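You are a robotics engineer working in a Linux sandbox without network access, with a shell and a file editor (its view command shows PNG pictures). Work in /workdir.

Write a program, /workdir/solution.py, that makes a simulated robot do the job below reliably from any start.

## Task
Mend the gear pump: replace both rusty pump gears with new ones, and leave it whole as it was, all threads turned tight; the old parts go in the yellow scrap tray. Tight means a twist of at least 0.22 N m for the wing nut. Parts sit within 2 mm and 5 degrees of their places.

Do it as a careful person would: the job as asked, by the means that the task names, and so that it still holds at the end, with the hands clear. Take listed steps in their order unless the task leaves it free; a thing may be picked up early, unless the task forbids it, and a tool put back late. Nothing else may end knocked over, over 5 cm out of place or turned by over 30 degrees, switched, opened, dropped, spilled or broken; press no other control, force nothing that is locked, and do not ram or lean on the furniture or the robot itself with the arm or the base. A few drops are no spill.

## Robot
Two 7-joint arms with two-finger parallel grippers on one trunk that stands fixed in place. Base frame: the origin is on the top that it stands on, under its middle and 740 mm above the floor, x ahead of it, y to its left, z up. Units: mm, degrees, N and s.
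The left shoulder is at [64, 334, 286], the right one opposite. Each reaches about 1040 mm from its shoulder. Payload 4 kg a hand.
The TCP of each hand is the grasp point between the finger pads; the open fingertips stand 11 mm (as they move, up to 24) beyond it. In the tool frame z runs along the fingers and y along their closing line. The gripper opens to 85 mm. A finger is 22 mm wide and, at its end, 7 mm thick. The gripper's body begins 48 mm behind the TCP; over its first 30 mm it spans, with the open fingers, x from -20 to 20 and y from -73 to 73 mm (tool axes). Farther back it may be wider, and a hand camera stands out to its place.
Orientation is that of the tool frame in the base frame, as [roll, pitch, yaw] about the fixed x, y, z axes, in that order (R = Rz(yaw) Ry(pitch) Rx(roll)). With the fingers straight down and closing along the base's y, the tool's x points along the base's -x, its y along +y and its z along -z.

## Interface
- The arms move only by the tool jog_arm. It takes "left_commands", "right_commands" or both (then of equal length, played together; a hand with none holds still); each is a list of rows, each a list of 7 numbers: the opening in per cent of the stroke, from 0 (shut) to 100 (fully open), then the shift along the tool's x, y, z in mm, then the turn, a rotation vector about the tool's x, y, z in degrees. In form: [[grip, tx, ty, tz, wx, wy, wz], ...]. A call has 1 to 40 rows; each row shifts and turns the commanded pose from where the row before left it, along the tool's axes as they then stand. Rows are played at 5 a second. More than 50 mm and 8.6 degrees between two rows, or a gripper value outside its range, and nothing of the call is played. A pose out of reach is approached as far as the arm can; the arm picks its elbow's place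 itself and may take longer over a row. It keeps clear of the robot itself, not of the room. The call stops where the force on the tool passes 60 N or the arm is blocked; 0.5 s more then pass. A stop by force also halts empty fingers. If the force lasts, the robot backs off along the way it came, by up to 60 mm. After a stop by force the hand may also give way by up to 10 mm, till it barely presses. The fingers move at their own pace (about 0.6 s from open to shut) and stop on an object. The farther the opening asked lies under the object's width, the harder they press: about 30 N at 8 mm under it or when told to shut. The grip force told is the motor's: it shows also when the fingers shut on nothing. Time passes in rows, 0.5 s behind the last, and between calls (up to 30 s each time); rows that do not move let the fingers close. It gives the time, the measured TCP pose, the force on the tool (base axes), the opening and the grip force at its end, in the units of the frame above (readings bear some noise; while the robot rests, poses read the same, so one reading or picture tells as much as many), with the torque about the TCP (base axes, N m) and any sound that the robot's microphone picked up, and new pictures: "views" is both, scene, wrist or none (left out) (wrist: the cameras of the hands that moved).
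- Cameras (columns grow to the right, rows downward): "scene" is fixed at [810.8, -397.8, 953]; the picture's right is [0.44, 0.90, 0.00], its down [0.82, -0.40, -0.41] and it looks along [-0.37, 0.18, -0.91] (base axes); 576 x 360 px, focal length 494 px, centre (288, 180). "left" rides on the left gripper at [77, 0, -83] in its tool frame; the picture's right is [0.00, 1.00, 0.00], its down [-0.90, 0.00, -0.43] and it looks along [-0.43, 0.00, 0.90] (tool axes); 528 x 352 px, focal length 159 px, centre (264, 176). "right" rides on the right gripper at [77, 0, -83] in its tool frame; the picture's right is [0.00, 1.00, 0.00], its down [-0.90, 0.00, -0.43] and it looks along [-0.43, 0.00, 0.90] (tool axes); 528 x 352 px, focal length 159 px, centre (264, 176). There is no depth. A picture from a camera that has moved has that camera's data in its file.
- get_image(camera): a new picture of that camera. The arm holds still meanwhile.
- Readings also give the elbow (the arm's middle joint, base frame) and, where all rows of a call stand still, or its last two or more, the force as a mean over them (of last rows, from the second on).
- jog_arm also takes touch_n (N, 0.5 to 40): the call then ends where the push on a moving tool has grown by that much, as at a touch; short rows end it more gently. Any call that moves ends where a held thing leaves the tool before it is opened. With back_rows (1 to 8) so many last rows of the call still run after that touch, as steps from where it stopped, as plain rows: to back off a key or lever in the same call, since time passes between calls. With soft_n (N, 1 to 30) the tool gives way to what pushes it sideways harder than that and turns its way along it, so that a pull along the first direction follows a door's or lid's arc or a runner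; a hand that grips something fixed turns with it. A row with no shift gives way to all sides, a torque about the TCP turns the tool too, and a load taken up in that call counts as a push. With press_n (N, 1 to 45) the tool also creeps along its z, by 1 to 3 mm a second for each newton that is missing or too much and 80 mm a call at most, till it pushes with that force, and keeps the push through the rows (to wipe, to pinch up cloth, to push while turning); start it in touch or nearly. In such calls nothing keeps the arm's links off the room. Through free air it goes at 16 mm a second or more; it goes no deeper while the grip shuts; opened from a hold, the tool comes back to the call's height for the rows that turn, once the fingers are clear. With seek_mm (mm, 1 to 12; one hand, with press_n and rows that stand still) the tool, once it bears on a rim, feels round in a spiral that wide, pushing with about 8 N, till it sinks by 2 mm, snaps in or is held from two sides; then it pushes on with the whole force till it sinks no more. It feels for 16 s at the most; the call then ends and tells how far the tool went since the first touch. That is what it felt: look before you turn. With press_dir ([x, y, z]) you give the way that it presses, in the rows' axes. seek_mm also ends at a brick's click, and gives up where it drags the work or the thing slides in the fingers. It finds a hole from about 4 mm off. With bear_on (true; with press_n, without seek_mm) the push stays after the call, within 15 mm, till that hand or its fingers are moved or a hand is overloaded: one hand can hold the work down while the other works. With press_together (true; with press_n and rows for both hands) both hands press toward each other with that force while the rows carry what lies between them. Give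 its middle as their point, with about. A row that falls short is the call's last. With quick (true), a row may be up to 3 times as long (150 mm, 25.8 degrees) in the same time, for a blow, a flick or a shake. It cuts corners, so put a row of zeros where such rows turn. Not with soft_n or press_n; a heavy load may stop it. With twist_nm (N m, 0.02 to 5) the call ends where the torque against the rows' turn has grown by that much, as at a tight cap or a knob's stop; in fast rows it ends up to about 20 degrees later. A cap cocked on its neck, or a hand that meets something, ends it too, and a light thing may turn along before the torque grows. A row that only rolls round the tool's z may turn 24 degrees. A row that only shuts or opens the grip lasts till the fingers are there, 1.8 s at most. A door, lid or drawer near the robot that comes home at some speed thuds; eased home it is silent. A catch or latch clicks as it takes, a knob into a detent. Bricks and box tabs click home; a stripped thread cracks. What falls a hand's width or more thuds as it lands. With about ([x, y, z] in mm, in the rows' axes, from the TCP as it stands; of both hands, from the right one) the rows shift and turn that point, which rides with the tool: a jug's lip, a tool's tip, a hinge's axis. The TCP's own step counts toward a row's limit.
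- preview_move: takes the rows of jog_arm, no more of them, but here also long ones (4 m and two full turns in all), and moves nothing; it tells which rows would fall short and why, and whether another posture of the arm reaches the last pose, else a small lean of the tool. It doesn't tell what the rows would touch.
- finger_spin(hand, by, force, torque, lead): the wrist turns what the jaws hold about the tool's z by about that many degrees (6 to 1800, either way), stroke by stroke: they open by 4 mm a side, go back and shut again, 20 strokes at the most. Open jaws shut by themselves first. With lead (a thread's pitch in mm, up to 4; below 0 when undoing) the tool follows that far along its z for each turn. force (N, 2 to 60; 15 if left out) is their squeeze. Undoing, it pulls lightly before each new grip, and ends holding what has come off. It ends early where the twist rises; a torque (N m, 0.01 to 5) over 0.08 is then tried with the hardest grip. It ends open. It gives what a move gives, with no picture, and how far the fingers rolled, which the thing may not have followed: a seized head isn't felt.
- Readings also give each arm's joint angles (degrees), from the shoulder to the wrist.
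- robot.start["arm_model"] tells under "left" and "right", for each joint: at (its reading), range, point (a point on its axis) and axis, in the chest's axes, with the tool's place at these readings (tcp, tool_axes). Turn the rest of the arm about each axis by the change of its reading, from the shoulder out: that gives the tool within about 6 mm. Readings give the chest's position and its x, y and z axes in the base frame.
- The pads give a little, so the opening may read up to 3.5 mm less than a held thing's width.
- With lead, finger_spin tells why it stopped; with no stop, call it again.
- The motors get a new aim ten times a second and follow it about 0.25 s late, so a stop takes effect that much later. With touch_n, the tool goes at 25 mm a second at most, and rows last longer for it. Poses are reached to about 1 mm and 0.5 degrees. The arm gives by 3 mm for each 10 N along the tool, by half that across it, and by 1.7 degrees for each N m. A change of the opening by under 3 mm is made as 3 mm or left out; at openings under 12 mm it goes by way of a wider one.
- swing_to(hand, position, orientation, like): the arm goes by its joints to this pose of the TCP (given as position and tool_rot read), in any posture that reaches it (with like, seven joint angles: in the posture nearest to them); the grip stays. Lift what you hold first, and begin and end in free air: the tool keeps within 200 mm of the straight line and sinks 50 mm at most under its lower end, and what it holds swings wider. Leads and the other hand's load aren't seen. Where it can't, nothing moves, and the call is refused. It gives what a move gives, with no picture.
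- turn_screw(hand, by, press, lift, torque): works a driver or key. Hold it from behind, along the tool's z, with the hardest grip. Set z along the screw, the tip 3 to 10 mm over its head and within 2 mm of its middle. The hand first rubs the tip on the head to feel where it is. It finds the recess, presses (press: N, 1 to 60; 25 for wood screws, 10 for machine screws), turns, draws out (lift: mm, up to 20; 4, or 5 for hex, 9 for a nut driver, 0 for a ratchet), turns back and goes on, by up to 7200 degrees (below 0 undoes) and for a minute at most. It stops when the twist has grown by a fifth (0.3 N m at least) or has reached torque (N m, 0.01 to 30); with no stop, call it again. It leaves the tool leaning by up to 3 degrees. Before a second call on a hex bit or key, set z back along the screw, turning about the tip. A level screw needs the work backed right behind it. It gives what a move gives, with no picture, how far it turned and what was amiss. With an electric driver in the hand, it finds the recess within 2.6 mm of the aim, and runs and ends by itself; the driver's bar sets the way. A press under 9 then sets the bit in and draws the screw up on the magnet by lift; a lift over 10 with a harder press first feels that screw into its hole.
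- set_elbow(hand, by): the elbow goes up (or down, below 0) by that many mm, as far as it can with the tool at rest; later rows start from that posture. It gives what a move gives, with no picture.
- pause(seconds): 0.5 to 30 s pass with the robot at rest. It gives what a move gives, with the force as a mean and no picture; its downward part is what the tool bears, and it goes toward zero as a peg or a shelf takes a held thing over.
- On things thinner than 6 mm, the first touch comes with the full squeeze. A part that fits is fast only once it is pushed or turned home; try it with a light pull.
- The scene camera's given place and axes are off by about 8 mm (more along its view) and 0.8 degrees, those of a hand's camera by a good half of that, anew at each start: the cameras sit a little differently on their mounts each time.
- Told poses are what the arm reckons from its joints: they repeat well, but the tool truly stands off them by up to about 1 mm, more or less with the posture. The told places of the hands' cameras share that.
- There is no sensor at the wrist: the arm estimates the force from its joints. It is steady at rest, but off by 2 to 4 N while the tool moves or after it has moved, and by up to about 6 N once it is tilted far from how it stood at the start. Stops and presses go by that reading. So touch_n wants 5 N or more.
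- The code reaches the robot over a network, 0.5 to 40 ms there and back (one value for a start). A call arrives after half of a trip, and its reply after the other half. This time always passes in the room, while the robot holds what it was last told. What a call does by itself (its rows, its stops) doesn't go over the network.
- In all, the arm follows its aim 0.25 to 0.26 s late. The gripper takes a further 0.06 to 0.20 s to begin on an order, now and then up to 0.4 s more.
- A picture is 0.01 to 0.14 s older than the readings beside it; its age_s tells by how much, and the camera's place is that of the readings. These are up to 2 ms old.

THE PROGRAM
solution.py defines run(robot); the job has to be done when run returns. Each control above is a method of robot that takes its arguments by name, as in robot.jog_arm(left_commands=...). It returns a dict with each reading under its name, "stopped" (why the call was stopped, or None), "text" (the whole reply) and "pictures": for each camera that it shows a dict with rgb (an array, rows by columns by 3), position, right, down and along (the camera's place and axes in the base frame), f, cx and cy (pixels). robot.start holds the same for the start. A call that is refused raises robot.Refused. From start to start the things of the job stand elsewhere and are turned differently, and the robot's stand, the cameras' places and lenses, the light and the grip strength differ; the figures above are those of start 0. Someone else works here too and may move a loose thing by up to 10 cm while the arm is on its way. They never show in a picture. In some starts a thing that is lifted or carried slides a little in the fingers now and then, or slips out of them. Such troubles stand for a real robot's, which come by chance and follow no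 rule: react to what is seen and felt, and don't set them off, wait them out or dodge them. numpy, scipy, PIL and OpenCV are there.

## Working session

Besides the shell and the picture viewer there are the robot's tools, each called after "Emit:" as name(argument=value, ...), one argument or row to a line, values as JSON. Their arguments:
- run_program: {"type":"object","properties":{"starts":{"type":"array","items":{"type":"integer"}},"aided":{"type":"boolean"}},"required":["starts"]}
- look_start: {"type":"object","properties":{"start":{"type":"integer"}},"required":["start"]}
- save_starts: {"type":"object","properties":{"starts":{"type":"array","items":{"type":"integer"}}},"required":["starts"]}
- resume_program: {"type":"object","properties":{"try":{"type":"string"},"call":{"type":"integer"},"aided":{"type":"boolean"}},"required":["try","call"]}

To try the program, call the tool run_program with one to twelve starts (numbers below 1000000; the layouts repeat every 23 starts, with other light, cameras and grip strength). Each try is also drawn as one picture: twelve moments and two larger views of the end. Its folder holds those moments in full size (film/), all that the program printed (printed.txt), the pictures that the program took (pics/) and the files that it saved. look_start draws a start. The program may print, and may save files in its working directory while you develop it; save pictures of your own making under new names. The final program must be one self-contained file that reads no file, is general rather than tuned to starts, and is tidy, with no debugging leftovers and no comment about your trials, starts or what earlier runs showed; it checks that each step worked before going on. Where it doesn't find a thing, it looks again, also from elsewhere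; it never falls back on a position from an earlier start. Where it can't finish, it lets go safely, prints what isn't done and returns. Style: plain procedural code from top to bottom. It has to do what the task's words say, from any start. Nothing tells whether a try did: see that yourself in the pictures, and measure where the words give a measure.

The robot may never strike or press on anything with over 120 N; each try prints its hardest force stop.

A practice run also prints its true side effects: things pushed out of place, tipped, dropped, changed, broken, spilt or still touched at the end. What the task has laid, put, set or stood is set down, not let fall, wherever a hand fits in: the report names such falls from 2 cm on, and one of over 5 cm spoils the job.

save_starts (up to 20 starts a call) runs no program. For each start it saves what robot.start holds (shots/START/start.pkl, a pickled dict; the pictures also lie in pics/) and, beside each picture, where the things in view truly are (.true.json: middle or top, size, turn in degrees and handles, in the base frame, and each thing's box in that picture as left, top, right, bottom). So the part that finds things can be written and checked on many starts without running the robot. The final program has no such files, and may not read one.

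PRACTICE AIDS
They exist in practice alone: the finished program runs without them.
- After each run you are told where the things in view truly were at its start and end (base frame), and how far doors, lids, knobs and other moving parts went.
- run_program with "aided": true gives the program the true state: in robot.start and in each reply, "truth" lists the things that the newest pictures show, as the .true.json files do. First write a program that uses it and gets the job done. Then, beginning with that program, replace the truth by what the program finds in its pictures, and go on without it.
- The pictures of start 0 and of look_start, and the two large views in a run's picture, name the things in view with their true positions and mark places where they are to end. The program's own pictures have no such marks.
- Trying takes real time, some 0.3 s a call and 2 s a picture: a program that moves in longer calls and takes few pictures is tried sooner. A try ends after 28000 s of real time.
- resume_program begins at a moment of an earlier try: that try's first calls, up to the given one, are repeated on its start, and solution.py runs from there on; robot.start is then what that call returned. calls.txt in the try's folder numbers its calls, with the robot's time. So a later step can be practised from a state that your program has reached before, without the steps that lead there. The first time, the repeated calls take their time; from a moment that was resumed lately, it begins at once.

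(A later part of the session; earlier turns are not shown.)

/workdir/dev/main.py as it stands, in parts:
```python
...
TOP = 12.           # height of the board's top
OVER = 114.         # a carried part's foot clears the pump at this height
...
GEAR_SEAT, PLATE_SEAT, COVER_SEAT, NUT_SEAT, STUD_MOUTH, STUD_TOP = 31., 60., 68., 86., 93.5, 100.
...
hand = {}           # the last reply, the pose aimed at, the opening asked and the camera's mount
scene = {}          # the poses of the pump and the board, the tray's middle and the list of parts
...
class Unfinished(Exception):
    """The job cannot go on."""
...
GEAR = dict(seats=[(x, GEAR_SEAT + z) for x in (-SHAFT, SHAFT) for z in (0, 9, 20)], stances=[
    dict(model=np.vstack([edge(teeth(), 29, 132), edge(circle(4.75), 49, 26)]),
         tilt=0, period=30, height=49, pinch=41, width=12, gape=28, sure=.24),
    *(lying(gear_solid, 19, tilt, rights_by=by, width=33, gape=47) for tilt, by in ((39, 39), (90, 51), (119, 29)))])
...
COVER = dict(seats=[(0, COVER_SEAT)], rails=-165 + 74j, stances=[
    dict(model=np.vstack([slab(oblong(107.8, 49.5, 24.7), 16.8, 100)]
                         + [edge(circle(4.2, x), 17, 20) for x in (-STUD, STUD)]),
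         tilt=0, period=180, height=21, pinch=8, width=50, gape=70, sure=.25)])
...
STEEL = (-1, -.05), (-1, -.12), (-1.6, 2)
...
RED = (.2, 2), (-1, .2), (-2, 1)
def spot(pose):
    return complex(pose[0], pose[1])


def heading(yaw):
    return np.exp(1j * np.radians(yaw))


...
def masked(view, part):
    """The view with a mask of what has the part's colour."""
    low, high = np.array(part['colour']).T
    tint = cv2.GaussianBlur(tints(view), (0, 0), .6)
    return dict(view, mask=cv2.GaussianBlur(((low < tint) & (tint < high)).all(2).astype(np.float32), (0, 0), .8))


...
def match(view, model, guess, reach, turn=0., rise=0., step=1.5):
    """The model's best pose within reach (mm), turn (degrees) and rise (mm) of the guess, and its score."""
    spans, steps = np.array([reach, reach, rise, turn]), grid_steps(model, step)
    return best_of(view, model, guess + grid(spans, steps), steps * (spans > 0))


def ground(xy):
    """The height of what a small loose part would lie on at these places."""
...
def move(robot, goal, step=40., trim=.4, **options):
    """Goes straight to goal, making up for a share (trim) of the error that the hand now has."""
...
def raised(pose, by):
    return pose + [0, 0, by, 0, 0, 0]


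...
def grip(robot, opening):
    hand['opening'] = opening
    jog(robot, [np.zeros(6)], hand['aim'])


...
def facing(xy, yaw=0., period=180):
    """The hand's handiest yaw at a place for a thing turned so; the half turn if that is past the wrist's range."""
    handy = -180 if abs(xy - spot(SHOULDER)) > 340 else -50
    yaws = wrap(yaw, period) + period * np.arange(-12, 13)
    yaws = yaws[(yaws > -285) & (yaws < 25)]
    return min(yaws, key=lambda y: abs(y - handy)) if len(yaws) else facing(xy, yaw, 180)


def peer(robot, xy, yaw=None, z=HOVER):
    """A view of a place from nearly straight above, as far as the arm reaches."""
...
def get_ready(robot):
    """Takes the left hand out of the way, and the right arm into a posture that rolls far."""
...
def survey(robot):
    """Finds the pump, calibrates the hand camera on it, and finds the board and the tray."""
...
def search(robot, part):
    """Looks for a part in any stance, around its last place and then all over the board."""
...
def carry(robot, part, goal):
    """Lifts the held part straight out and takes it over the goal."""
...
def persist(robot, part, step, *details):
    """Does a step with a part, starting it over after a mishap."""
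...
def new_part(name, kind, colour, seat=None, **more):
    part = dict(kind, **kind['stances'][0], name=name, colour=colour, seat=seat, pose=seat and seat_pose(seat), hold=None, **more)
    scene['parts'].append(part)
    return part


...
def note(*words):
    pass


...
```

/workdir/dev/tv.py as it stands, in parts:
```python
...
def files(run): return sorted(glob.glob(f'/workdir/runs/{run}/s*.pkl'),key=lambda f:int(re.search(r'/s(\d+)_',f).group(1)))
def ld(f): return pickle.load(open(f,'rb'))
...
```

```bash
cd /workdir && sed -n 520,980p dev/main.py
```

```text
        raise Mishap('the board is not found')
    xy = level_map(spot(scene['board']), 900, 500, 3)
    patches = blobs(at_level(view, tints(view), xy, TRAY_RIM)[..., 1] > .5, xy, 600)
    if not patches:
        raise Mishap('the tray is not found')
    scene['tray'] = outline_pose(patches[0])


def survey(robot):
    """Finds the pump, calibrates the hand camera on it, and finds the board and the tray."""
    views = [overlook(robot)]
    for aside, yaw in ((0, 0), (62, 0), (62, -90), (62, -180), (0, -180), (62, -270)):
        travel(robot, spot(scene['pump']) + aside * heading(yaw), HOVER, yaw)
        views.append(look(robot))
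    mount, pump, mark = calibrate(views, scene['pump'])
    if mark < .25:
        raise Mishap('the views of the pump do not agree')
    hand['mount'], scene['pump'] = mount, pump
    find_board(aimed(views[0], mount))


def pump_stays(view):
    pose, mark = match(view, BASE, scene['pump'], 9, 4, step=2)
    return mark > .12 and abs(spot(pose) - spot(scene['pump'])) < 4.5 and abs(pose[3] - scene['pump'][3]) < 2


def find_pump(robot):
    """Measures the pump anew, as it stands loose on the board; gives the view."""
    covered = any('rails' in part and part['seat'] for part in scene['parts'])
    for _ in range(3):
        view = peer(robot, spot(scene['pump']), facing(spot(scene['pump']), scene['pump'][3]))
        rough, mark = match(view, BASE, scene['pump'], 16, 12, step=2)
        if mark > .22:
            scene['pump'] = match(view, STUDS if covered else OPENED, rough, 2, 1, step=1)[0]
            for part in scene['parts']:
                if part['seat']:
                    part['pose'] = seat_pose(part['seat'])
            return view
        find_board(overlook(robot))
    raise Mishap('the pump is not seen well')


def search(robot, part):
    """Looks for a part in any stance, around its last place and then all over the board."""
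    places = [spot(within(scene['board'], x + y, 0)) for y in (-45j, 70j) for x in (85, 255, -85, -255)]
    if part['pose'] is not None:
        places.insert(0, spot(part['pose']))
    part.update(pose=None, seat=None)
    known = [spot(p['pose']) for p in scene['parts'] if p['pose'] is not None and 'rails' not in p and 'rails' not in part]
    for xy in places:
        _, hint, mark = scan(peer(robot, xy, z=170), part, xy, 240, known)
        if mark > .8:
            stance, pose, mark = scan(peer(robot, spot(hint)), part, spot(hint), 50, known)
            if mark > 1:
                part.update(stance, pose=pose)
                return
    raise Unfinished(f"the {part['name']} is not found")


def sight(robot, part, sure=1.):
    """Measures a part from straight above its last place; tells whether it is there."""
    if part['pose'] is None:
        return False
    xy = spot(part['pose'])
    view = masked(peer(robot, xy, facing(xy, part['pose'][3], part['period'])), part)
    pose, mark = match(view, part['model'], part['pose'], 6, min(part['period'] / 2, 30))
    if mark > sure * part['sure']:
        part['pose'] = pose
    return mark > sure * part['sure']


def bare_spot(robot, part, wish):
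    """A pose on the bare board near the wished one, with room for the hand."""
    view = look(robot)
    xy = spot(scene['board']) + level_map(0, 620, 240, 2) * heading(scene['board'][3])
    odd = (np.abs(at_level(view, tints(view), xy, TOP)) > [.09, .15, .5]).any(2)
    room = 2 * cv2.distanceTransform(1 - odd.astype(np.uint8), cv2.DIST_L2, 5)
    good = (room > 22) & ~inside(scene['pump'], xy, 280, 206) & (local(scene['board'], xy).real > -80)
    for other in scene['parts']:
        if other is not part and other['pose'] is not None and not other['seat']:
            good &= np.abs(xy - spot(other['pose'])) > 65
    if not good.any():
        raise Mishap('no bare place is in view')
    best = xy[good][np.abs(xy[good] - spot(wish)).argmin()]
    return np.array([best.real, best.imag, TOP, wish[3]])


def tray_spot(robot):
    """A pose on the tray's floor, clear of its walls and of what lies in it."""
    view = look(robot)
    xy = level_map(spot(scene['tray']), 400, 400, 2)
    yellow = np.all([at_level(view, tints(view), xy, z)[..., 1] > .4 for z in (TRAY_FLOOR, TRAY_RIM)], axis=0)
    room = 2 * cv2.distanceTransform(yellow.astype(np.uint8), cv2.DIST_L2, 5)
    good = room > np.clip(room.max() - 1, 23, 29)
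    if not good.any():
        raise Mishap('no room is seen in the tray')
    best = xy[good][np.abs(xy[good] - spot(SHOULDER)).argmin()]
    return np.array([best.real, best.imag, TRAY_FLOOR, 0.])


# ---------------------------------------------------------------- handling parts

def pick(robot, part, bound_for):
    """Takes a part between the fingers, in whatever stance it is, and notes how it sits there."""
    rise_to(robot, HOVER)
    hand['opening'] = part['gape']
    if part['seat']:
        find_pump(robot)
    elif not sight(robot, part):
        search(robot, part)
        hand['opening'] = part['gape']
        sight(robot, part)
    xy, foot = spot(part['pose']), part['pose'][2]
    yaw = facing(xy, part['pose'][3], part['period'])
    lean = lean_for([(xy, foot + part['pinch'])] + [(p, OVER + part['pinch']) for p in (xy, bound_for)], yaw)
    if lean is None:
        raise Mishap(f"the {part['name']} is out of reach")
    move(robot, upright(xy, max(HOVER, foot + part['height'] + 14), yaw, lean))
    if move(robot, upright(xy, foot + part['height'] + 14, yaw, lean), 10, touch_n=10):
        raise Mishap(f"the hand met something over the {part['name']}")
    view = masked(look(robot), part)
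    if not (pump_stays(view) if part['seat'] else match(view, part['model'], part['pose'], 3)[1] > .5 * part['sure']):
        raise Mishap(f"the {part['name']} has moved")
    goal = upright(xy, foot + part['pinch'], yaw, lean)
    if ease_down(robot, goal, touch_n=9) and measured()[2] > goal[2] + 4:
        raise Mishap(f"the fingers met something at the {part['name']}")
    grip(robot, 0)
    if abs(reading('opening') - part['width']) > 3.5:
        raise Mishap(f"the {part['name']} is not gripped well")
    here = measured()
    twist = wrap(part['pose'][3] - here[3], part['period'])
    part['hold'] = np.array([local(here, xy).real, foot - here[2], twist])


def hand_for(part, pose):
    """The hand's pose that has the held part at this pose."""
    along, below, twist = part['hold']
    yaw = pose[3] - twist + part['period'] * round((hand['aim'][3] - pose[3] + twist) / part['period'])
    if part['period'] == 30 or not -285 < yaw < 25:
        yaw = facing(spot(pose), pose[3] - twist, part['period'])
    return upright(spot(pose) - along * heading(yaw), pose[2] - below, yaw, hand['aim'][4])


def carry(robot, part, goal):
    """Lifts the held part straight out and takes it over the goal."""
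    level = OVER - part['hold'][1]
    part['seat'] = None
    rise_to(robot, min(hand['aim'][2] + 30, level), 5)
    rise_to(robot, level)
    move(robot, hand_for(part, np.r_[goal[:2], OVER, goal[3]]), 25)
    if not holding():
        raise Mishap(f"the {part['name']} is not in the hand")


def check_hold(view, part):
    """Measures how far the held part has slid down in the fingers."""
    here = measured()
    along, below, twist = part['hold']
    pose, mark = match(view, part['model'], within(here, along, here[2] + below - 3, twist), 0, 0, 6, .7)
    note('hold', pose[2] - here[2] - below, mark)
    if mark > .15:
        part['hold'][1] = min(pose[2] - here[2], below)


def lower(robot, part, goal, depth):
    """Lowers the held part till it bears; tells how high over the goal it stopped."""
    target = hand_for(part, goal)
    if not move(robot, raised(target, -depth), 2, 0, touch_n=8):
        raise Mishap(f"the {part['name']} met no support")
    return measured()[2] - target[2]


def release(robot, part, pose):
    """Lets go of a part that has been set down."""
    part.update(pose=pose, hold=None)
    grip(robot, part['gape'])
    rise_to(robot, min(hand['aim'][2] + 25, HOVER), 5)
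    rise_to(robot, HOVER)


def set_down(robot, part, goal):
    """Sets the held part on a level support, and checks that it stays."""
    carry(robot, part, goal)
    if move(robot, raised(hand_for(part, goal), 14), 10, touch_n=10) or lower(robot, part, goal, 9) > 9:
        raise Mishap(f"something is under the {part['name']}")
    release(robot, part, goal)
    if not sight(robot, part, .6):
        raise Mishap(f"the {part['name']} did not stay where it was set")


def park(robot, part):
    """Lays the held part aside: on its rails if it has any, else on the bare board."""
    if 'rails' in part:
        goal = within(scene['board'], part['rails'], RAIL_TOP)
    else:
        wish = within(scene['board'], 116j, TOP)
        carry(robot, part, within(wish, -40 - 20j, TOP))
        goal = bare_spot(robot, part, wish)
    set_down(robot, part, goal)


def scrap(robot, part):
    """Sets the held part in the tray."""
    carry(robot, part, np.r_[scene['tray'][:2] - [70, 0], 0, 0])
    set_down(robot, part, tray_spot(robot))


def tip_up(robot, part):
    """Turns the held, lying part by a stage towards upright, with the hand leaning out over the table's edge."""
    wish = within(scene['board'], -100j, TOP, -90)
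    carry(robot, part, within(wish, 40, TOP))
    goal = bare_spot(robot, part, wish)
    lean = min(hand['aim'][4] + part['rights_by'], 58) if abs(part['hold'][2]) < 90 else hand['aim'][4]
    carry(robot, part, goal)
    move(robot, upright(spot(goal), hand['aim'][2], hand['aim'][3], lean), 20)
    if move(robot, raised(hand['aim'], TOP + 36 - hand['aim'][2]), 10, touch_n=12):
        raise Mishap(f"something is under the {part['name']}")
    if not move(robot, raised(hand['aim'], -38), 2, 0, touch_n=7):
        raise Mishap(f"the {part['name']} met no support")
    release(robot, part, goal)
    stance, pose, mark = scan(peer(robot, spot(goal)), part, spot(goal), 60, [])
    if mark > 1:
        part.update(stance, pose=pose)


def pick_upright(robot, part):
    """Takes a part for the pump, first standing it up if it lies."""
    for _ in range(7):
        pick(robot, part, spot(scene['pump']))
        if not part['tilt']:
            return
        tip_up(robot, part)
    raise Mishap(f"the {part['name']} does not stand up")


def fit(robot, part, seat, entry):
    """Lowers the held part into its seat in the pump, which it enters at the height entry."""
    carry(robot, part, seat_pose(seat))
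    view = look(robot)
    if not pump_stays(view):
        raise Mishap('the pump has moved')
    check_hold(view, part)
    ease_down(robot, raised(hand_for(part, seat_pose(seat)), entry + 4 - seat[1]), touch_n=9)
    shifts = [0, 1, -1, 1j, -1j, 0, 0, 1.4 + 1.4j, -1.4 - 1.4j, 1.4 - 1.4j, -1.4 + 1.4j, 2.5, -2.5]
    twists = np.array([0, 0, 0, 0, 0, 1, -1, 0, 0, 0, 0, 0, 0]) * (6 if part['period'] == 30 else 1)
    for attempt, (shift, twist) in enumerate(zip(shifts, twists)):
        goal = seat_pose((seat[0] + shift, seat[1], seat[2] + twist))
        if attempt:
            move(robot, raised(hand['aim'], 4), 3, 0)
            move(robot, raised(hand_for(part, goal), hand['aim'][2] - hand_for(part, goal)[2]), 3, .8)
        if lower(robot, part, goal, 9) < 3.3:
            break
    else:
        raise Mishap(f"the {part['name']} does not go into its seat")
    release(robot, part, seat_pose(seat))
    pose, mark = match(find_pump(robot), part['model'], seat_pose(seat), 2, min(part['period'] / 2, 30))
    if mark < .6 * part['sure']:
        raise Mishap(f"the {part['name']} is not seen in its seat")
    part.update(pose=pose, seat=(seat[0], seat[1], pose[3] - scene['pump'][3]))


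def recover(robot, part):
    """Leaves the hand empty and clear after a mishap."""
    if part['hold'] is not None and holding():
        park(robot, part)
        return
    if part['hold'] is not None:
        part.update(pose=within(measured(), 0, TOP), hold=None, seat=None)
    grip(robot, min(max(part['gape'], float(reading('opening')) + 8), 85))
    rise_to(robot, HOVER)


def persist(robot, part, step, *details):
    """Does a step with a part, starting it over after a mishap."""
    for attempt in range(7):
        try:
            if attempt:
                recover(robot, part)
            return step(robot, part, *details)
        except Mishap as mishap:
            print(f"{part['name']}: {mishap}")
    raise Unfinished(f"the {part['name']} could not be handled")


# ---------------------------------------------------------------- wing nuts

def clasp(robot, nut, yaw):
    """Grips a nut on its stud anew, with the hand at this yaw."""
    grip(robot, 50)
    if abs(yaw - hand['aim'][3]) > 10:
        roll(robot, yaw - hand['aim'][3])
    move(robot, upright(spot(seat_pose(nut['seat'])), NUT_SEAT + nut['out'] * LEAD + nut['pinch'], yaw), 3, .5)
    grip(robot, 0)
    if abs(reading('opening') - nut['width']) > 3:
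        raise Mishap('the wing nut is not gripped well')


def come_to_nut(robot, nut, lowest):
    """Measures a nut on its stud and grips it, with the hand's yaw just above lowest."""
    rise_to(robot, HOVER)
    hand['opening'] = 50
    view = find_pump(robot)
    pose, mark = match(view, nut['model'], seat_pose((nut['seat'][0], NUT_SEAT + nut['out'] * LEAD)), 1, 90, step=1)
    if mark < .6 * nut['sure']:
        raise Mishap('the wing nut is not seen on its stud')
    goal = upright(spot(seat_pose(nut['seat'])), pose[2] + nut['pinch'], (pose[3] - lowest) % 180 + lowest)
    move(robot, raised(goal, HOVER - goal[2]))
    if not pump_stays(look(robot)):
        raise Mishap('the pump has moved')
    if ease_down(robot, goal, touch_n=9):
        raise Mishap('the fingers met something at the wing nut')
    clasp(robot, nut, goal[3])


def turn_nut(robot, nut, by, **options):
    """Turns the gripped nut along its thread, out if by is above zero; tells whether it met resistance."""
    before = hand['aim'][3]
    resisted = roll(robot, by, LEAD, **options)
    nut['out'] = max(nut['out'] + hand['aim'][3] - before, 0)
    return resisted


def comes_free(robot):
    """Pulls lightly on the gripped nut, and stays up if it follows."""
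    height, force = measured()[2], reading('ft_force')[2]
    jog(robot, [[0, 0, -1.75, 0, 0, 0]] * 2 + [np.zeros(6)] * 2, raised(hand['aim'], 3.5))
    note('pull', measured()[2] - height, reading('ft_force')[2], force)
    if measured()[2] - height > 1.6 and reading('ft_force')[2] > -8:
        return True
    jog(robot, [[0, 0, 3.5, 0, 0, 0]], raised(hand['aim'], -3.5))
    return False


def unscrew(robot, nut):
    """Turns a nut off its stud. Its last part goes in small steps, as a loose nut may jam when turned on."""
    come_to_nut(robot, nut, -272)
    while THREAD - nut['out'] > 60:
        by = min(max(-90 - hand['aim'][3], 5), THREAD - 54 - nut['out'])
        if turn_nut(robot, nut, by, twist_nm=.6 if nut['out'] else 1.):
            raise Mishap('the wing nut resists')
        if hand['aim'][3] > -105:
            clasp(robot, nut, hand['aim'][3] - 180)
    for _ in range(40):
        turn_nut(robot, nut, 20, per=10, twist_nm=.6)
        if comes_free(robot):
            note('free at', nut['out'])
            nut['hold'] = np.array([0., -nut['pinch'], 0.])
            return
        if hand['aim'][3] > 0:
            clasp(robot, nut, hand['aim'][3] - 180)
    raise Unfinished('a wing nut does not come off')


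def snug(robot, nut):
    """Turns on by degrees till the nut bears firmly; tells whether it does."""
    twists = []
    for _ in range(45):
        twist = reading('ft_torque')[2]
        twists.append(float(twist))
        if twist > .62 and len(twists) > 1:
            note('snug', twists, hand['aim'][3], nut['out'])
            return True
        turn_nut(robot, nut, -.7 if twist > .35 else -1.5, rest=2)
    note('not snug', twists)
    return False


def screw_on(robot, nut):
    """Turns a nut that rests on its stud down till it is tight."""
    come_to_nut(robot, nut, -160)
    move(robot, raised(hand['aim'], -1.5), 3, 0)
    for stroke in range(30):
        by = -185 - hand['aim'][3]
        if by < -1 and turn_nut(robot, nut, by, per=22.5 if nut['out'] > 500 else 10, twist_nm=.5) and snug(robot, nut):
            break
        if hand['aim'][3] < -170:
            if stroke == 1 and comes_free(robot):
                raise Mishap('the wing nut has not caught its thread')
            clasp(robot, nut, hand['aim'][3] + 180)
    else:
        raise Unfinished('a wing nut does not come tight')
    grip(robot, 50)
    rise_to(robot, HOVER, 10)
    pose, mark = match(find_pump(robot), nut['model'], seat_pose((nut['seat'][0], NUT_SEAT + 3)), 0, 90, 6, 1)
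    note('tight', pose, mark)
    if pose[2] > NUT_SEAT + 3.5:
        raise Unfinished('a wing nut is stuck above the cover')


# ---------------------------------------------------------------- the job

def take_off(robot, part):
    if 'out' in part and part['seat']:
        unscrew(robot, part)
    else:
        pick(robot, part, spot(scene['pump']))
    park(robot, part)


def throw_out(robot, part):
    pick(robot, part, spot(scene['tray']))
    scrap(robot, part)


def put_in(robot, part, seat, entry):
    find_pump(robot)
    pick_upright(robot, part)
    fit(robot, part, seat, entry)


def new_part(name, kind, colour, seat=None, **more):
    part = dict(kind, **kind['stances'][0], name=name, colour=colour, seat=seat, pose=seat and seat_pose(seat), hold=None, **more)
    scene['parts'].append(part)
    return part


def mend(robot):
    get_ready(robot)
    survey(robot)
    nuts = [new_part('wing nut', NUT, STEEL, (x, NUT_SEAT, 0), out=0.) for x in (-STUD, STUD)]
    cover = new_part('cover', COVER, RED, (0, COVER_SEAT, 0))
    plate = new_part('wear plate', PLATE, BRONZE, (0, PLATE_SEAT, 0))
    rusty = [new_part('rusty gear', GEAR, RUST, (x, GEAR_SEAT, 0)) for x in (-SHAFT, SHAFT)]
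    fresh = [new_part('new gear', GEAR, STEEL) for _ in range(2)]

    for gear in fresh:
        persist(robot, gear, search)
    for gear in fresh:
        if inside(within(scene['board'], (cover['rails'] + plate['rails']) / 2, 0), spot(gear['pose']), 170, 250):
            persist(robot, gear, take_off)
    for part in nuts + [cover, plate]:
        persist(robot, part, take_off)
    for gear in rusty:
        persist(robot, gear, throw_out)

    persist(robot, fresh[0], put_in, (-SHAFT, GEAR_SEAT, 0), PLATE_SEAT)
    persist(robot, fresh[1], put_in, (SHAFT, GEAR_SEAT, 15 - fresh[0]['seat'][2]), PLATE_SEAT)
    persist(robot, plate, put_in, (0, PLATE_SEAT, 0), STUD_TOP)
    persist(robot, cover, put_in, (0, COVER_SEAT, 0), STUD_TOP)
    for nut, x in zip(nuts, (-STUD, STUD)):
        persist(robot, nut, put_in, (x, STUD_MOUTH, 0), STUD_TOP)
        nut['out'] = THREAD
        persist(robot, nut, screw_on)
    travel(robot, spot(scene['pump']), 240, -180)


def note(*words):
    pass


def run(robot):
    hand.update(reply=robot.start, opening=85., mount=np.zeros(6))
    hand['aim'] = measured()
    scene['parts'] = []
    try:
        mend(robot)
        print('The pump is mended.')
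    except (Mishap, Unfinished) as reason:
        print('Not finished:', reason)
```

```bash
cd /workdir && cat dev/hook.py dev/tv.py dev/p4.py dev/mk.sh dev/up.py dev/vw.py; ls runs runs/018_start4 | head -80
```

```text
# ======== development hook (not part of the final program)
import pickle as _pk, inspect as _in, time as _tm
np.set_printoptions(precision=1, suppress=True, linewidth=220)
_L = open('log.txt', 'w'); _D = {'n': 0, 'truth': None}
def note(*w):
    print(f"{hand['reply']['t']:6.1f}", *[np.round(x, 2) if isinstance(x, float) else x for x in w], file=_L, flush=True)
def _who():
    return '-'.join([f.function for f in _in.stack(0) if f.function in globals() and not f.function.startswith('_') and f.function not in ('run', 'mend', 'persist', 'look', 'jog', 'match', 'note')][:2][::-1])
class _Proxy:
    def __init__(s, r): s.r = r; s.start = r.start; s.Refused = r.Refused
    def __getattr__(s, k): return getattr(s.r, k)
    def get_image(s, camera):
        q = s.r.get_image(camera=camera); _D['n'] += 1; _D['truth'] = q.get('truth')
        st = {'scene': {**scene, 'parts': [{k: v for k, v in p.items() if k not in ('model', 'stances')} for p in scene['parts']]}, 'mount': hand['mount'], 'aim': hand['aim']}
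        _pk.dump({'pic': q['pictures'][camera], 'r': {k: v for k, v in hand['reply'].items() if k != 'pictures'}, 'truth': q.get('truth'), 'state': st}, open(f"s{_D['n']:03d}_{_who()}.pkl", 'wb'))
        return q
    def jog_arm(s, **k):
        q = s.r.jog_arm(**k)
        ex = [l for l in q['text'].split('\n') if not l.startswith(('left_', 'right_', 'chest', 't:', 'right joints allow', 'left joints allow'))]
        if ex and 'changed by as much as was asked' not in str(ex): note('  jog', _who(), q['right_position'], q['right_ft_force'], q['right_ft_torque'][2], q['right_opening'], str(ex)[:170])
        if 'after' in _D: _D['after'](s.r, q, k)
        return q
_best_of = best_of
def best_of(view, model, poses, steps):
    t0 = _tm.process_time(); pose, mark = _best_of(view, model, poses, steps)
    names = {id(st['model']): (n, st['tilt']) for n, k in (('gear', GEAR), ('wing', NUT), ('plate', PLATE), ('cover', COVER)) for st in k['stances']}
    names.update({id(STUDS): ('body', 'S'), id(OPENED): ('body', 'O'), id(BOARD): ('board', 0)})
    n, tl = names.get(id(model), (None, 0)); err = ''
    if n and _D['truth']:
        c = [t for t in _D['truth'] if n in t['name'] and (n != 'gear' or t['name'].endswith('gear')) and 'foot_top_z' in t]
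        if c:
            t = min(c, key=lambda t: abs(spot(t['centre']) - spot(pose)))
            err = f"err {pose[0]-t['centre'][0]:.1f} {pose[1]-t['centre'][1]:.1f} {pose[2]-t['foot_top_z'][0]:.1f} {wrap(pose[3]-t['yaw'], 30 if n == 'gear' else 180):.1f}" + (f" tilt {t['tilt']}" if t['tilt'] else '')
    if n: note(f"s{_D['n']:03d}", _who().replace('-best_of', ''), n, tl or '', pose, f'{mark:.2f}', err, f'{_tm.process_time()-t0:.1f}s' if _tm.process_time() - t0 > 1 else '')
    return pose, mark
_calibrate = calibrate
def calibrate(v, p):
    r = _calibrate(v, p); note('cal', np.round(r[0], 2).tolist(), np.round(r[1], 2).tolist(), r[2]); return r
_lower = lower
def lower(robot, part, goal, depth):
    e = (measured() - hand_for(part, goal)); r = _lower(robot, part, goal, depth)
    note('LOWER', part['name'], 'off', e[[0, 1, 3]], 'then', (measured() - hand_for(part, goal))[:2], 'short', float(r), 'hold', part['hold'], 'F', reading('ft_force')); return r
_persist = persist
def persist(robot, part, step, *d):
    note('==', step.__name__, part['name']); return _persist(robot, part, step, *d)
_recover = recover
def recover(robot, part):
    note('!! recover', part['name'], measured(), reading('opening')); return _recover(robot, part)
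_run = run
def run(robot):
    _run(_Proxy(robot)); print('t', hand['reply']['t'])
import sys; sys.path.insert(0,'/workdir/dev')
import pickle,re,glob,time,types
from rect import sheet
import main
from main import *
np.set_printoptions(precision=2,suppress=True,linewidth=200)
def files(run): return sorted(glob.glob(f'/workdir/runs/{run}/s*.pkl'),key=lambda f:int(re.search(r'/s(\d+)_',f).group(1)))
def ld(f): return pickle.load(open(f,'rb'))
def view_of(v,mount=None):
    hand['mount']=v['state']['mount'] if mount is None else mount
    if 'state' in v: scene.update(v['state']['scene'])
    return look(types.SimpleNamespace(get_image=lambda camera:{'pictures':{'right':v['pic']}}))
RUNS=['011_start1','011_start3','012_start2','012_start4','012_start5','012_start6']
def draw(view, model, pose, box=330, pad=12):
    xy,z = placed(model, np.array([pose], float))[:2]; uv = project(view, xy,z)[0]; uv=np.c_[uv.real,uv.imag]
    seen = model[:,2].real<0 if model.shape[1]==3 else np.ones(len(uv),bool)
    lo = np.clip(uv.min(0) - pad, 0, [500, 330]).astype(int); hi = np.clip(uv.max(0) + pad, lo + 10, [528, 352]).astype(int)
    k = box / max(hi - lo)
    im = cv2.resize(view['rgb'][lo[1]:hi[1], lo[0]:hi[0], ::-1], None, fx=k, fy=k, interpolation=cv2.INTER_CUBIC)
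    for u in uv[seen]:
        q = np.round((u - lo + .5) * k - .5).astype(int)
        if 0 <= q[0] < im.shape[1] and 0 <= q[1] < im.shape[0]: cv2.circle(im, tuple(map(int, q)), 1, (255, 255, 0), -1)
    return im
def axis_err(d1,d2,depths=(30,60,110,140)):
    a=np.radians(25.5); M=np.array([[0,1,0],[-np.cos(a),0,-np.sin(a)],[-np.sin(a),0,np.cos(a)]]).T; C=np.array([77.4,0,-82.2]); out=[]
    c=[(C+M@d[:3],M@Rotation.from_rotvec(d[3:],degrees=True).as_matrix()) for d in(d1,d2)]
    for z in depths:
        r=c[1][1]@(c[0][1].T@(np.array([0,0,z])-c[0][0])); out.append((c[1][0]+r*(z-c[1][0][2])/r[2])[:2])
    return np.array(out).T
from tv import *
A=[ld(f) for f in files('016_start8')]
ims=[]
part=dict(GEAR,colour=STEEL)
for k in (35,33):
    v=A[k]; w=view_of(v); scene['tray']=np.array([689,-140,12,0.]); scene['parts']=[]; w=masked(w,part)
    for st in GEAR['stances'][1:]:
        p,m=match(w,st['model'],np.array([654,-239,12,0.]),8,180,step=3)
        print(k,st['tilt'],len(st['model']),p,'%.2f'%m); ims.append(draw(w,st['model'],p,300))
    ims.append(draw(dict(w,rgb=np.dstack([w['mask']*255]*3).astype(np.uint8)),st['model'],p,300))
    t=time.time(); s,p,m=scan(w,part,spot(w['eye'])+15,240,[624-334j]); print('scan',s['tilt'],p,m,time.time()-t)
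sheet(ims,4)
print([(s['tilt'],s['pinch'],s['height']) for s in GEAR['stances']+NUT['stances']])
cd /workdir; cat dev/main.py dev/hook.py "$@" > solution.py; python -m py_compile solution.py
GEAR['stances'] = GEAR['stances'][:1]; NUT['stances'] = NUT['stances'][:1]
import sys, pickle, cv2, numpy as np
# usage: vw.py scale cols file[:x0,y0,x1,y1] ...
sc=float(sys.argv[1]); cols=int(sys.argv[2]); ims=[]
for a in sys.argv[3:]:
    f,*c=a.split(":"); import glob; f=sorted(glob.glob(f))[-1]
    im = pickle.load(open(f,'rb'))['pic']['rgb'][...,::-1] if f.endswith('pkl') else cv2.imread(f)
    if c:
        x0,y0,x1,y1=map(int,c[0].split(',')); im=im[y0:y1,x0:x1]
    ims.append(cv2.resize(im,None,fx=sc,fy=sc,interpolation=cv2.INTER_CUBIC))
h=max(i.shape[0] for i in ims); w=max(i.shape[1] for i in ims)
ims=[np.pad(i,((0,h-i.shape[0]),(0,w-i.shape[1]),(0,0))) for i in ims]
while len(ims)%cols: ims.append(ims[0]*0)
cv2.imwrite('/workdir/v/m.png',np.vstack([np.hstack(ims[i:i+cols]) for i in range(0,len(ims),cols)]))
runs:
003_start0
004_start0
005_start0
006_start0
007_start0
008_start0
009_start0
010_start0
011_start1
011_start3
012_start2
012_start4
012_start5
012_start6
013_start5
014_start5
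015_start5
016_start8
017_start4
018_start4

runs/018_start4:
calls.txt
film
film.png
log.txt
pics
printed.txt
s001_survey-overlook.pkl
s002_survey.pkl
s003_survey.pkl
s004_survey.pkl
s005_survey.pkl
s006_survey.pkl
s007_survey.pkl
s008_search-peer.pkl
s009_search-peer.pkl
s010_search-peer.pkl
s011_search-peer.pkl
s012_search-peer.pkl
s013_search-peer.pkl
s014_search-peer.pkl
s015_sight-peer.pkl
s016_take_off-pick.pkl
s017_park-bare_spot.pkl
s018_sight-peer.pkl
s019_find_pump-peer.pkl
s020_unscrew-come_to_nut.pkl
s021_park-bare_spot.pkl
s022_sight-peer.pkl
s023_find_pump-peer.pkl
s024_unscrew-come_to_nut.pkl
s025_park-bare_spot.pkl
s026_sight-peer.pkl
s027_find_pump-peer.pkl
s028_take_off-pick.pkl
s029_sight-peer.pkl
s030_find_pump-peer.pkl
s031_take_off-pick.pkl
s032_sight-peer.pkl
s033_find_pump-peer.pkl
s034_throw_out-pick.pkl
s035_scrap-tray_spot.pkl
s036_sight-peer.pkl
s037_find_pump-peer.pkl
s038_throw_out-pick.pkl
s039_scrap-tray_spot.pkl
s040_sight-peer.pkl
s041_find_pump-peer.pkl
s042_sight-peer.pkl
s043_pick_upright-pick.pkl
s044_put_in-fit.pkl
s045_find_pump-peer.pkl
s046_find_pump-peer.pkl
s047_sight-peer.pkl
s048_pick_upright-pick.pkl
s049_put_in-fit.pkl
s050_find_pump-peer.pkl
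s051_find_pump-peer.pkl
```

```bash
cd /workdir && grep -n "==" runs/018_start4/log.txt; sed -n 60,72p runs/018_start4/calls.txt | cut -c1-220; grep -n "def regrip" -A22 dev/a1.py | cut -c1-200; python - <<'E'
import sys; sys.path.insert(0,'dev')
from tv import *
v=ld(files('016_start8')[35])
for t in v['truth']:
    if 'gear' in t['name']: print(t)
E
```

```text
3:  36.6 == search new gear
7:  45.0 == search new gear
12:  56.5 == take_off new gear
17:  87.2 == take_off wing nut
27: 231.9 == take_off wing nut
36: 379.3 == take_off cover
40: 410.4 == take_off wear plate
44: 445.4 == throw_out rusty gear
48: 476.8 == throw_out rusty gear
52: 505.8 == put_in new gear
61: 541.2 == put_in new gear
70: 571.4 == put_in wear plate
79: 611.5 == put_in cover
88: 651.2 == put_in wing nut
97: 677.0 == screw_on wing nut
106: 839.4 == put_in wing nut
115: 868.0 == screw_on wing nut
60 93.5 s jog_arm
61 94.2 s jog_arm
62 94.9 s jog_arm
63 96.2 s jog_arm
64 97.8 s jog_arm
65 98.7 s jog_arm
66 101.5 s jog_arm
67 102.2 s jog_arm
68 103.3 s jog_arm
69 106.0 s jog_arm
70 107.9 s jog_arm
71 110.6 s jog_arm
72 111.3 s jog_arm
{'name': 'new pump gear', 'centre': [624.0, -334.0, 37.0], 'size': [34.0, 34.0, 49.0], 'yaw': 6.0, 'tilt': 0, 'foot_top_z': [12.0, 61.0]}
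{'name': 'new pump gear', 'centre': [656.0, -237.0, 29.0], 'size': [34.0, 34.0, 49.0], 'yaw': 139.0, 'tilt': 119, 'foot_top_z': [1.0, 56.0]}
{'name': 'rusty pump gear', 'centre': [645.0, -170.0, 41.0], 'size': [34.0, 34.0, 49.0], 'yaw': 1.0, 'tilt': 0, 'foot_top_z': [16.0, 65.0]}
{'name': 'rusty pump gear', 'centre': [644.0, -124.0, 41.0], 'size': [34.0, 34.0, 49.0], 'yaw': 15.0, 'tilt': 0, 'foot_top_z': [16.0, 65.0]}
{'name': 'gear pump job board', 'centre': [474.0, -195.0, 11.0], 'size': [680.0, 300.0, 22.0], 'yaw': 0.0, 'tilt': 0, 'foot_top_z': [0.0, 22.0]}
{'name': 'gear pump leaflet', 'centre': [373.0, 98.0, 133.0], 'size': [420.0, 193.0, 265.0], 'yaw': 0.0, 'tilt': 0, 'foot_top_z': [0.0, 265.0]}
```

```bash
cd /workdir && sed -n 1,200p dev/a1.py | cut -c1-190 | grep -n -i -B1 -A24 "def unscrew" | head -70; sed -n 72,90p runs/018_start4/calls.txt | tr '\n' ';'
```

```text
72 111.3 s jog_arm;73 112.4 s jog_arm;74 115.0 s jog_arm;75 116.6 s jog_arm;76 119.2 s jog_arm;77 120.0 s jog_arm;78 121.1 s jog_arm;79 123.7 s jog_arm;80 125.3 s jog_arm;81 127.9 s jog_arm;82 128.6 s jog_arm;83 129.9 s jog_arm;84 132.6 s jog_arm;85 134.6 s jog_arm;86 137.4 s jog_arm;87 138.1 s jog_arm;88 139.2 s jog_arm;89 141.8 s jog_arm;90 143.8 s jog_arm;
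```

```bash
cd /workdir && grep -n "def " dev/a1.py; sed -n '/def regrip/,/^def [a-z]*(/p;/def stroke/,/^$/p' dev/a1.py | head -60; grep -n "180" dev/a1.py | cut -c1-220 | head -20
```

```text
2:def things(robot, tag, cam='right'):
4:def near(T, name, p):
7:def extra():
9:def mv(robot, p, R=None, **kw):
15:def inhand(robot, name, tag):
23:def turn_to(robot, yaw):
27:def pick(robot, name, guess, dz, op, yawf, H=150):
42:def carry(robot, name, xy, yaw, H):
45:def place(robot, name, xy, zb, rise, op):
52:def transfer(robot, name, src, dz, op, yawf, Hp, dst, yaw, H, zb, rise, op2, track=None):
66:def lean_for(xy, z):
70:def wrap(a, m): return (a + m / 2) % m - m / 2
71:def job(robot):
81:    def free(cands, avoid): return max(cands, key=lambda c: min([70] + [np.linalg.norm(c - a) for a in avoid]))
133:def run(robot):
74:    note(robot.swing_to(hand='right', position=[500, -300, 300], orientation=[180, 0, 180], like=[-15, 30, -30, 95, 20, 65, 140])); sync(); S['yaw'] = 0
78:    for yaw, d in ((0, (0, -60)), (-90, (-60, -30)), (-180, (0, -60)), (-270, (0, 0))):
82:    g30 = lambda y: wrap(y, 30); g180 = lambda y: wrap(y + 70, 180) - 70
89:        mv(robot, [*S['p'][:2], 150], down(S['yaw']), grip=50); turn_to(robot, -180); mv(robot, [*xy, 150], down(-180)); things(robot, 'nut'); descend(robot, [*xy, 112], R=down(-180))
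91:            jog(robot, [[0] * 7] + roll(180, dz=.625))
98:            jog(robot, [[50 / .85] + [0] * 6] + roll(-180, g=50)); blend(.5); S['p'][:2] = S['p'][:2]; go(robot, [*xy, 112 + .625 * (i + 1)], down(-180))
105:            transfer(robot, 'wing', np.array(t['centre'][:2]), 26, 30, lambda y: wrap(y + 70, 180) - 70, 150, spot, 0, 150, 12, 6, 30)
107:    transfer(robot, 'cover', P, 24, 70, g180, 150, C, 0, 135, 22, 6, 70)
108:    transfer(robot, 'plate', P, 19, 75, g180, 150, W, 0, 130, 22, 6, 75)
113:    transfer(robot, 'plate', W, 19, 75, g180, 150, P, 0, 135, 60, 44, 75, ('body', [0, 0]))
114:    transfer(robot, 'cover', C, 24, 70, g180, 150, P, 0, 140, 68, 36, 70, ('body', [0, 0]))
116:        transfer(robot, 'wing', n, 26, 30, g180, 150, P + [sx, 0], 0, 150, 94, 10, 0, ('body', [sx, 0]))
119:            r = jog(robot, [[0] * 7] + roll(-180, dz=-.625, per=22.5 if i < 10 else 10), twist_nm=.5)
123:            jog(robot, [[50 / .85] + [0] * 6] + roll(180, g=50)); blend(.5); go(robot, [*xy, max(112, 120 - .625 * (i + 1))], down(0))
```

```bash
cd /workdir && cat > dev/x1.py <<'E'

# ---- drop experiment: truth picks the stance, the silhouette the yaw
def _near(part, xy):
    c = [t for t in _D['truth'] or [] if t['name'].startswith(part['name'].split()[0]) and t['name'].endswith(part['name'].split()[-1])]
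    known = [spot(p['pose']) for p in scene['parts'] if p is not part and p['pose'] is not None and p['name'] == part['name']]
    c = [t for t in c if all(abs(spot(t['centre']) - k) > 10 for k in known)]
    return min(c, key=lambda t: abs(spot(t['centre']) - xy)) if c else None
def scan(view, part, middle, size, shunned):
    t = _near(part, middle)
    if t is None: return None, None, 0.
    st = min(part['stances'], key=lambda s: abs(s['tilt'] - t['tilt']))
    xy = spot(t['centre']); note('TRUTH', t['name'], t['centre'], t['tilt'], t['foot_top_z'])
    z = float(ground(np.array([xy]))[0])
    pose, mark = match(masked(view, part), st['model'], np.array([xy.real, xy.imag, z, 0.]), 6, st['period'] / 2, step=3 if st['tilt'] else 1.5)
    return st, pose, 2.
def multi(robot, xy):
    yaw = facing(xy)
    for off, z in ((0, 130), (110j, 130), (-110j, 130), (-90, 130), (70, 130)):
        try: peer(robot, xy + off * heading(yaw), yaw, z)
        except Mishap as m: note('multi', m)
def drop(robot, part, xy, z=OVER):
    carry(robot, part, np.r_[xy.real, xy.imag, 0, 0] - [20, 0, 0, 0])
    if z < OVER: move(robot, raised(hand['aim'], z - OVER))
    hand['opening'] = part['width'] + 6
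    move(robot, hand['aim'] + [50, 0, 0, 0, 0, 0], 20)
    part.update(hold=None, pose=np.r_[xy.real, xy.imag, TOP, 0.]); hand['opening'] = 60
    peer(robot, xy, z=200); t = _near(part, xy)
    note('DROP', part['name'], xy, z, '->', t and t['centre'], t and t['tilt'])
    if t is None: raise Unfinished('lost')
    part['pose'][:2] = t['centre'][:2]
    multi(robot, spot(t['centre']))
    search(robot, part)
def mend(robot):
    get_ready(robot); survey(robot)
    new_part('cover', COVER, RED, (0, COVER_SEAT, 0))
    fresh = [new_part('new gear', GEAR, STEEL) for _ in range(2)]
    for g in fresh: search(robot, g)
    k = 0
    for off, z in ((-20 - 100j, 114), (20 + 110j, 114), (-60 - 95j, 60), (60 - 100j, 114), (0 + 100j, 50), (-40 - 110j, 114)):
        g = fresh[k]
        try:
            persist(robot, g, pick_upright)
            drop(robot, g, spot(scene['pump']) + off, z)
        except (Unfinished, Mishap) as m:
            print('gave up', m); k += 1; grip(robot, 60)
            if k == 2: break
E
sh dev/mk.sh dev/x1.py
```

```text
(no output)
```

Emit:
run_program(
  starts=[2],
  aided=true,
)

```text
start 2: the program ran to its end; ended at 545 s after 364 calls; force stops 0; side effects: gp gear0 on the floor; gp cover is still touched; gp nut1 is still touched; picture: runs/019_start2/film.png
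truly, at the start (base frame, mm): new pump gear middle [597.0, -318.0, 37.0], turned 85.0 degrees; new pump gear middle [418.0, -287.0, 37.0], turned 46.0 degrees; bronze wear plate middle [475.0, -183.0, 64.0], turned 0.0 degrees; red pump cover middle [475.0, -183.0, 79.0], turned 0.0 degrees; wing nut middle [432.0, -183.0, 97.0], turned 0.0 degrees; wing nut middle [518.0, -183.0, 97.0], turned 0.0 degrees; scrap top [690.0, -140.0, 16.0], turned 0.0 degrees; gear pump leaflet middle [490.0, 107.0, 133.0], turned -4.0 degrees; red pump body middle [475.0, -183.0, 56.0], turned 0.0 degrees; yellow scrap tray middle [690.0, -140.0, 26.0], turned 0.0 degrees; gear pump job board middle [475.0, -195.0, 11.0], turned 0.0 degrees
truly, at the end (base frame, mm): new pump gear middle [542.0, -233.0, -723.0], turned -177.0 degrees; new pump gear middle [480.0, -335.0, 33.0], turned -20.0 degrees; bronze wear plate middle [475.0, -183.0, 64.0], turned 1.0 degrees; red pump cover middle [475.0, -183.0, 79.0], turned 1.0 degrees; wing nut middle [432.0, -183.0, 97.0], turned 0.0 degrees; wing nut middle [518.0, -182.0, 97.0], turned 11.0 degrees; scrap top [690.0, -140.0, 16.0], turned 0.0 degrees; red pump body middle [475.0, -183.0, 56.0], turned 0.0 degrees; gear pump job board middle [475.0, -195.0, 11.0], turned 0.0 degrees; yellow scrap tray middle [690.0, -140.0, 26.0], turned 0.0 degrees; gear pump leaflet middle [490.0, 107.0, 133.0], turned -4.0 degrees
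new gear: stopped in row 5 (right hand): the held thing left the tool; the commanded pose is now the measured one
new gear: the new gear is not in the hand
new gear: the new gear is not gripped well
new gear: the new gear has moved
new gear: the new gear has moved
new gear: the new gear has moved
new gear: the new gear has moved
gave up the new gear could not be handled
new gear: the new gear has moved
new gear: the new gear has moved
new gear: the new gear has moved
new gear: the new gear has moved
new gear: the hand met something over the new gear
new gear: the new gear has moved
new gear: the hand met something over the new gear
gave up the new gear could not be handled
The pump is mended.
t 545.4
```

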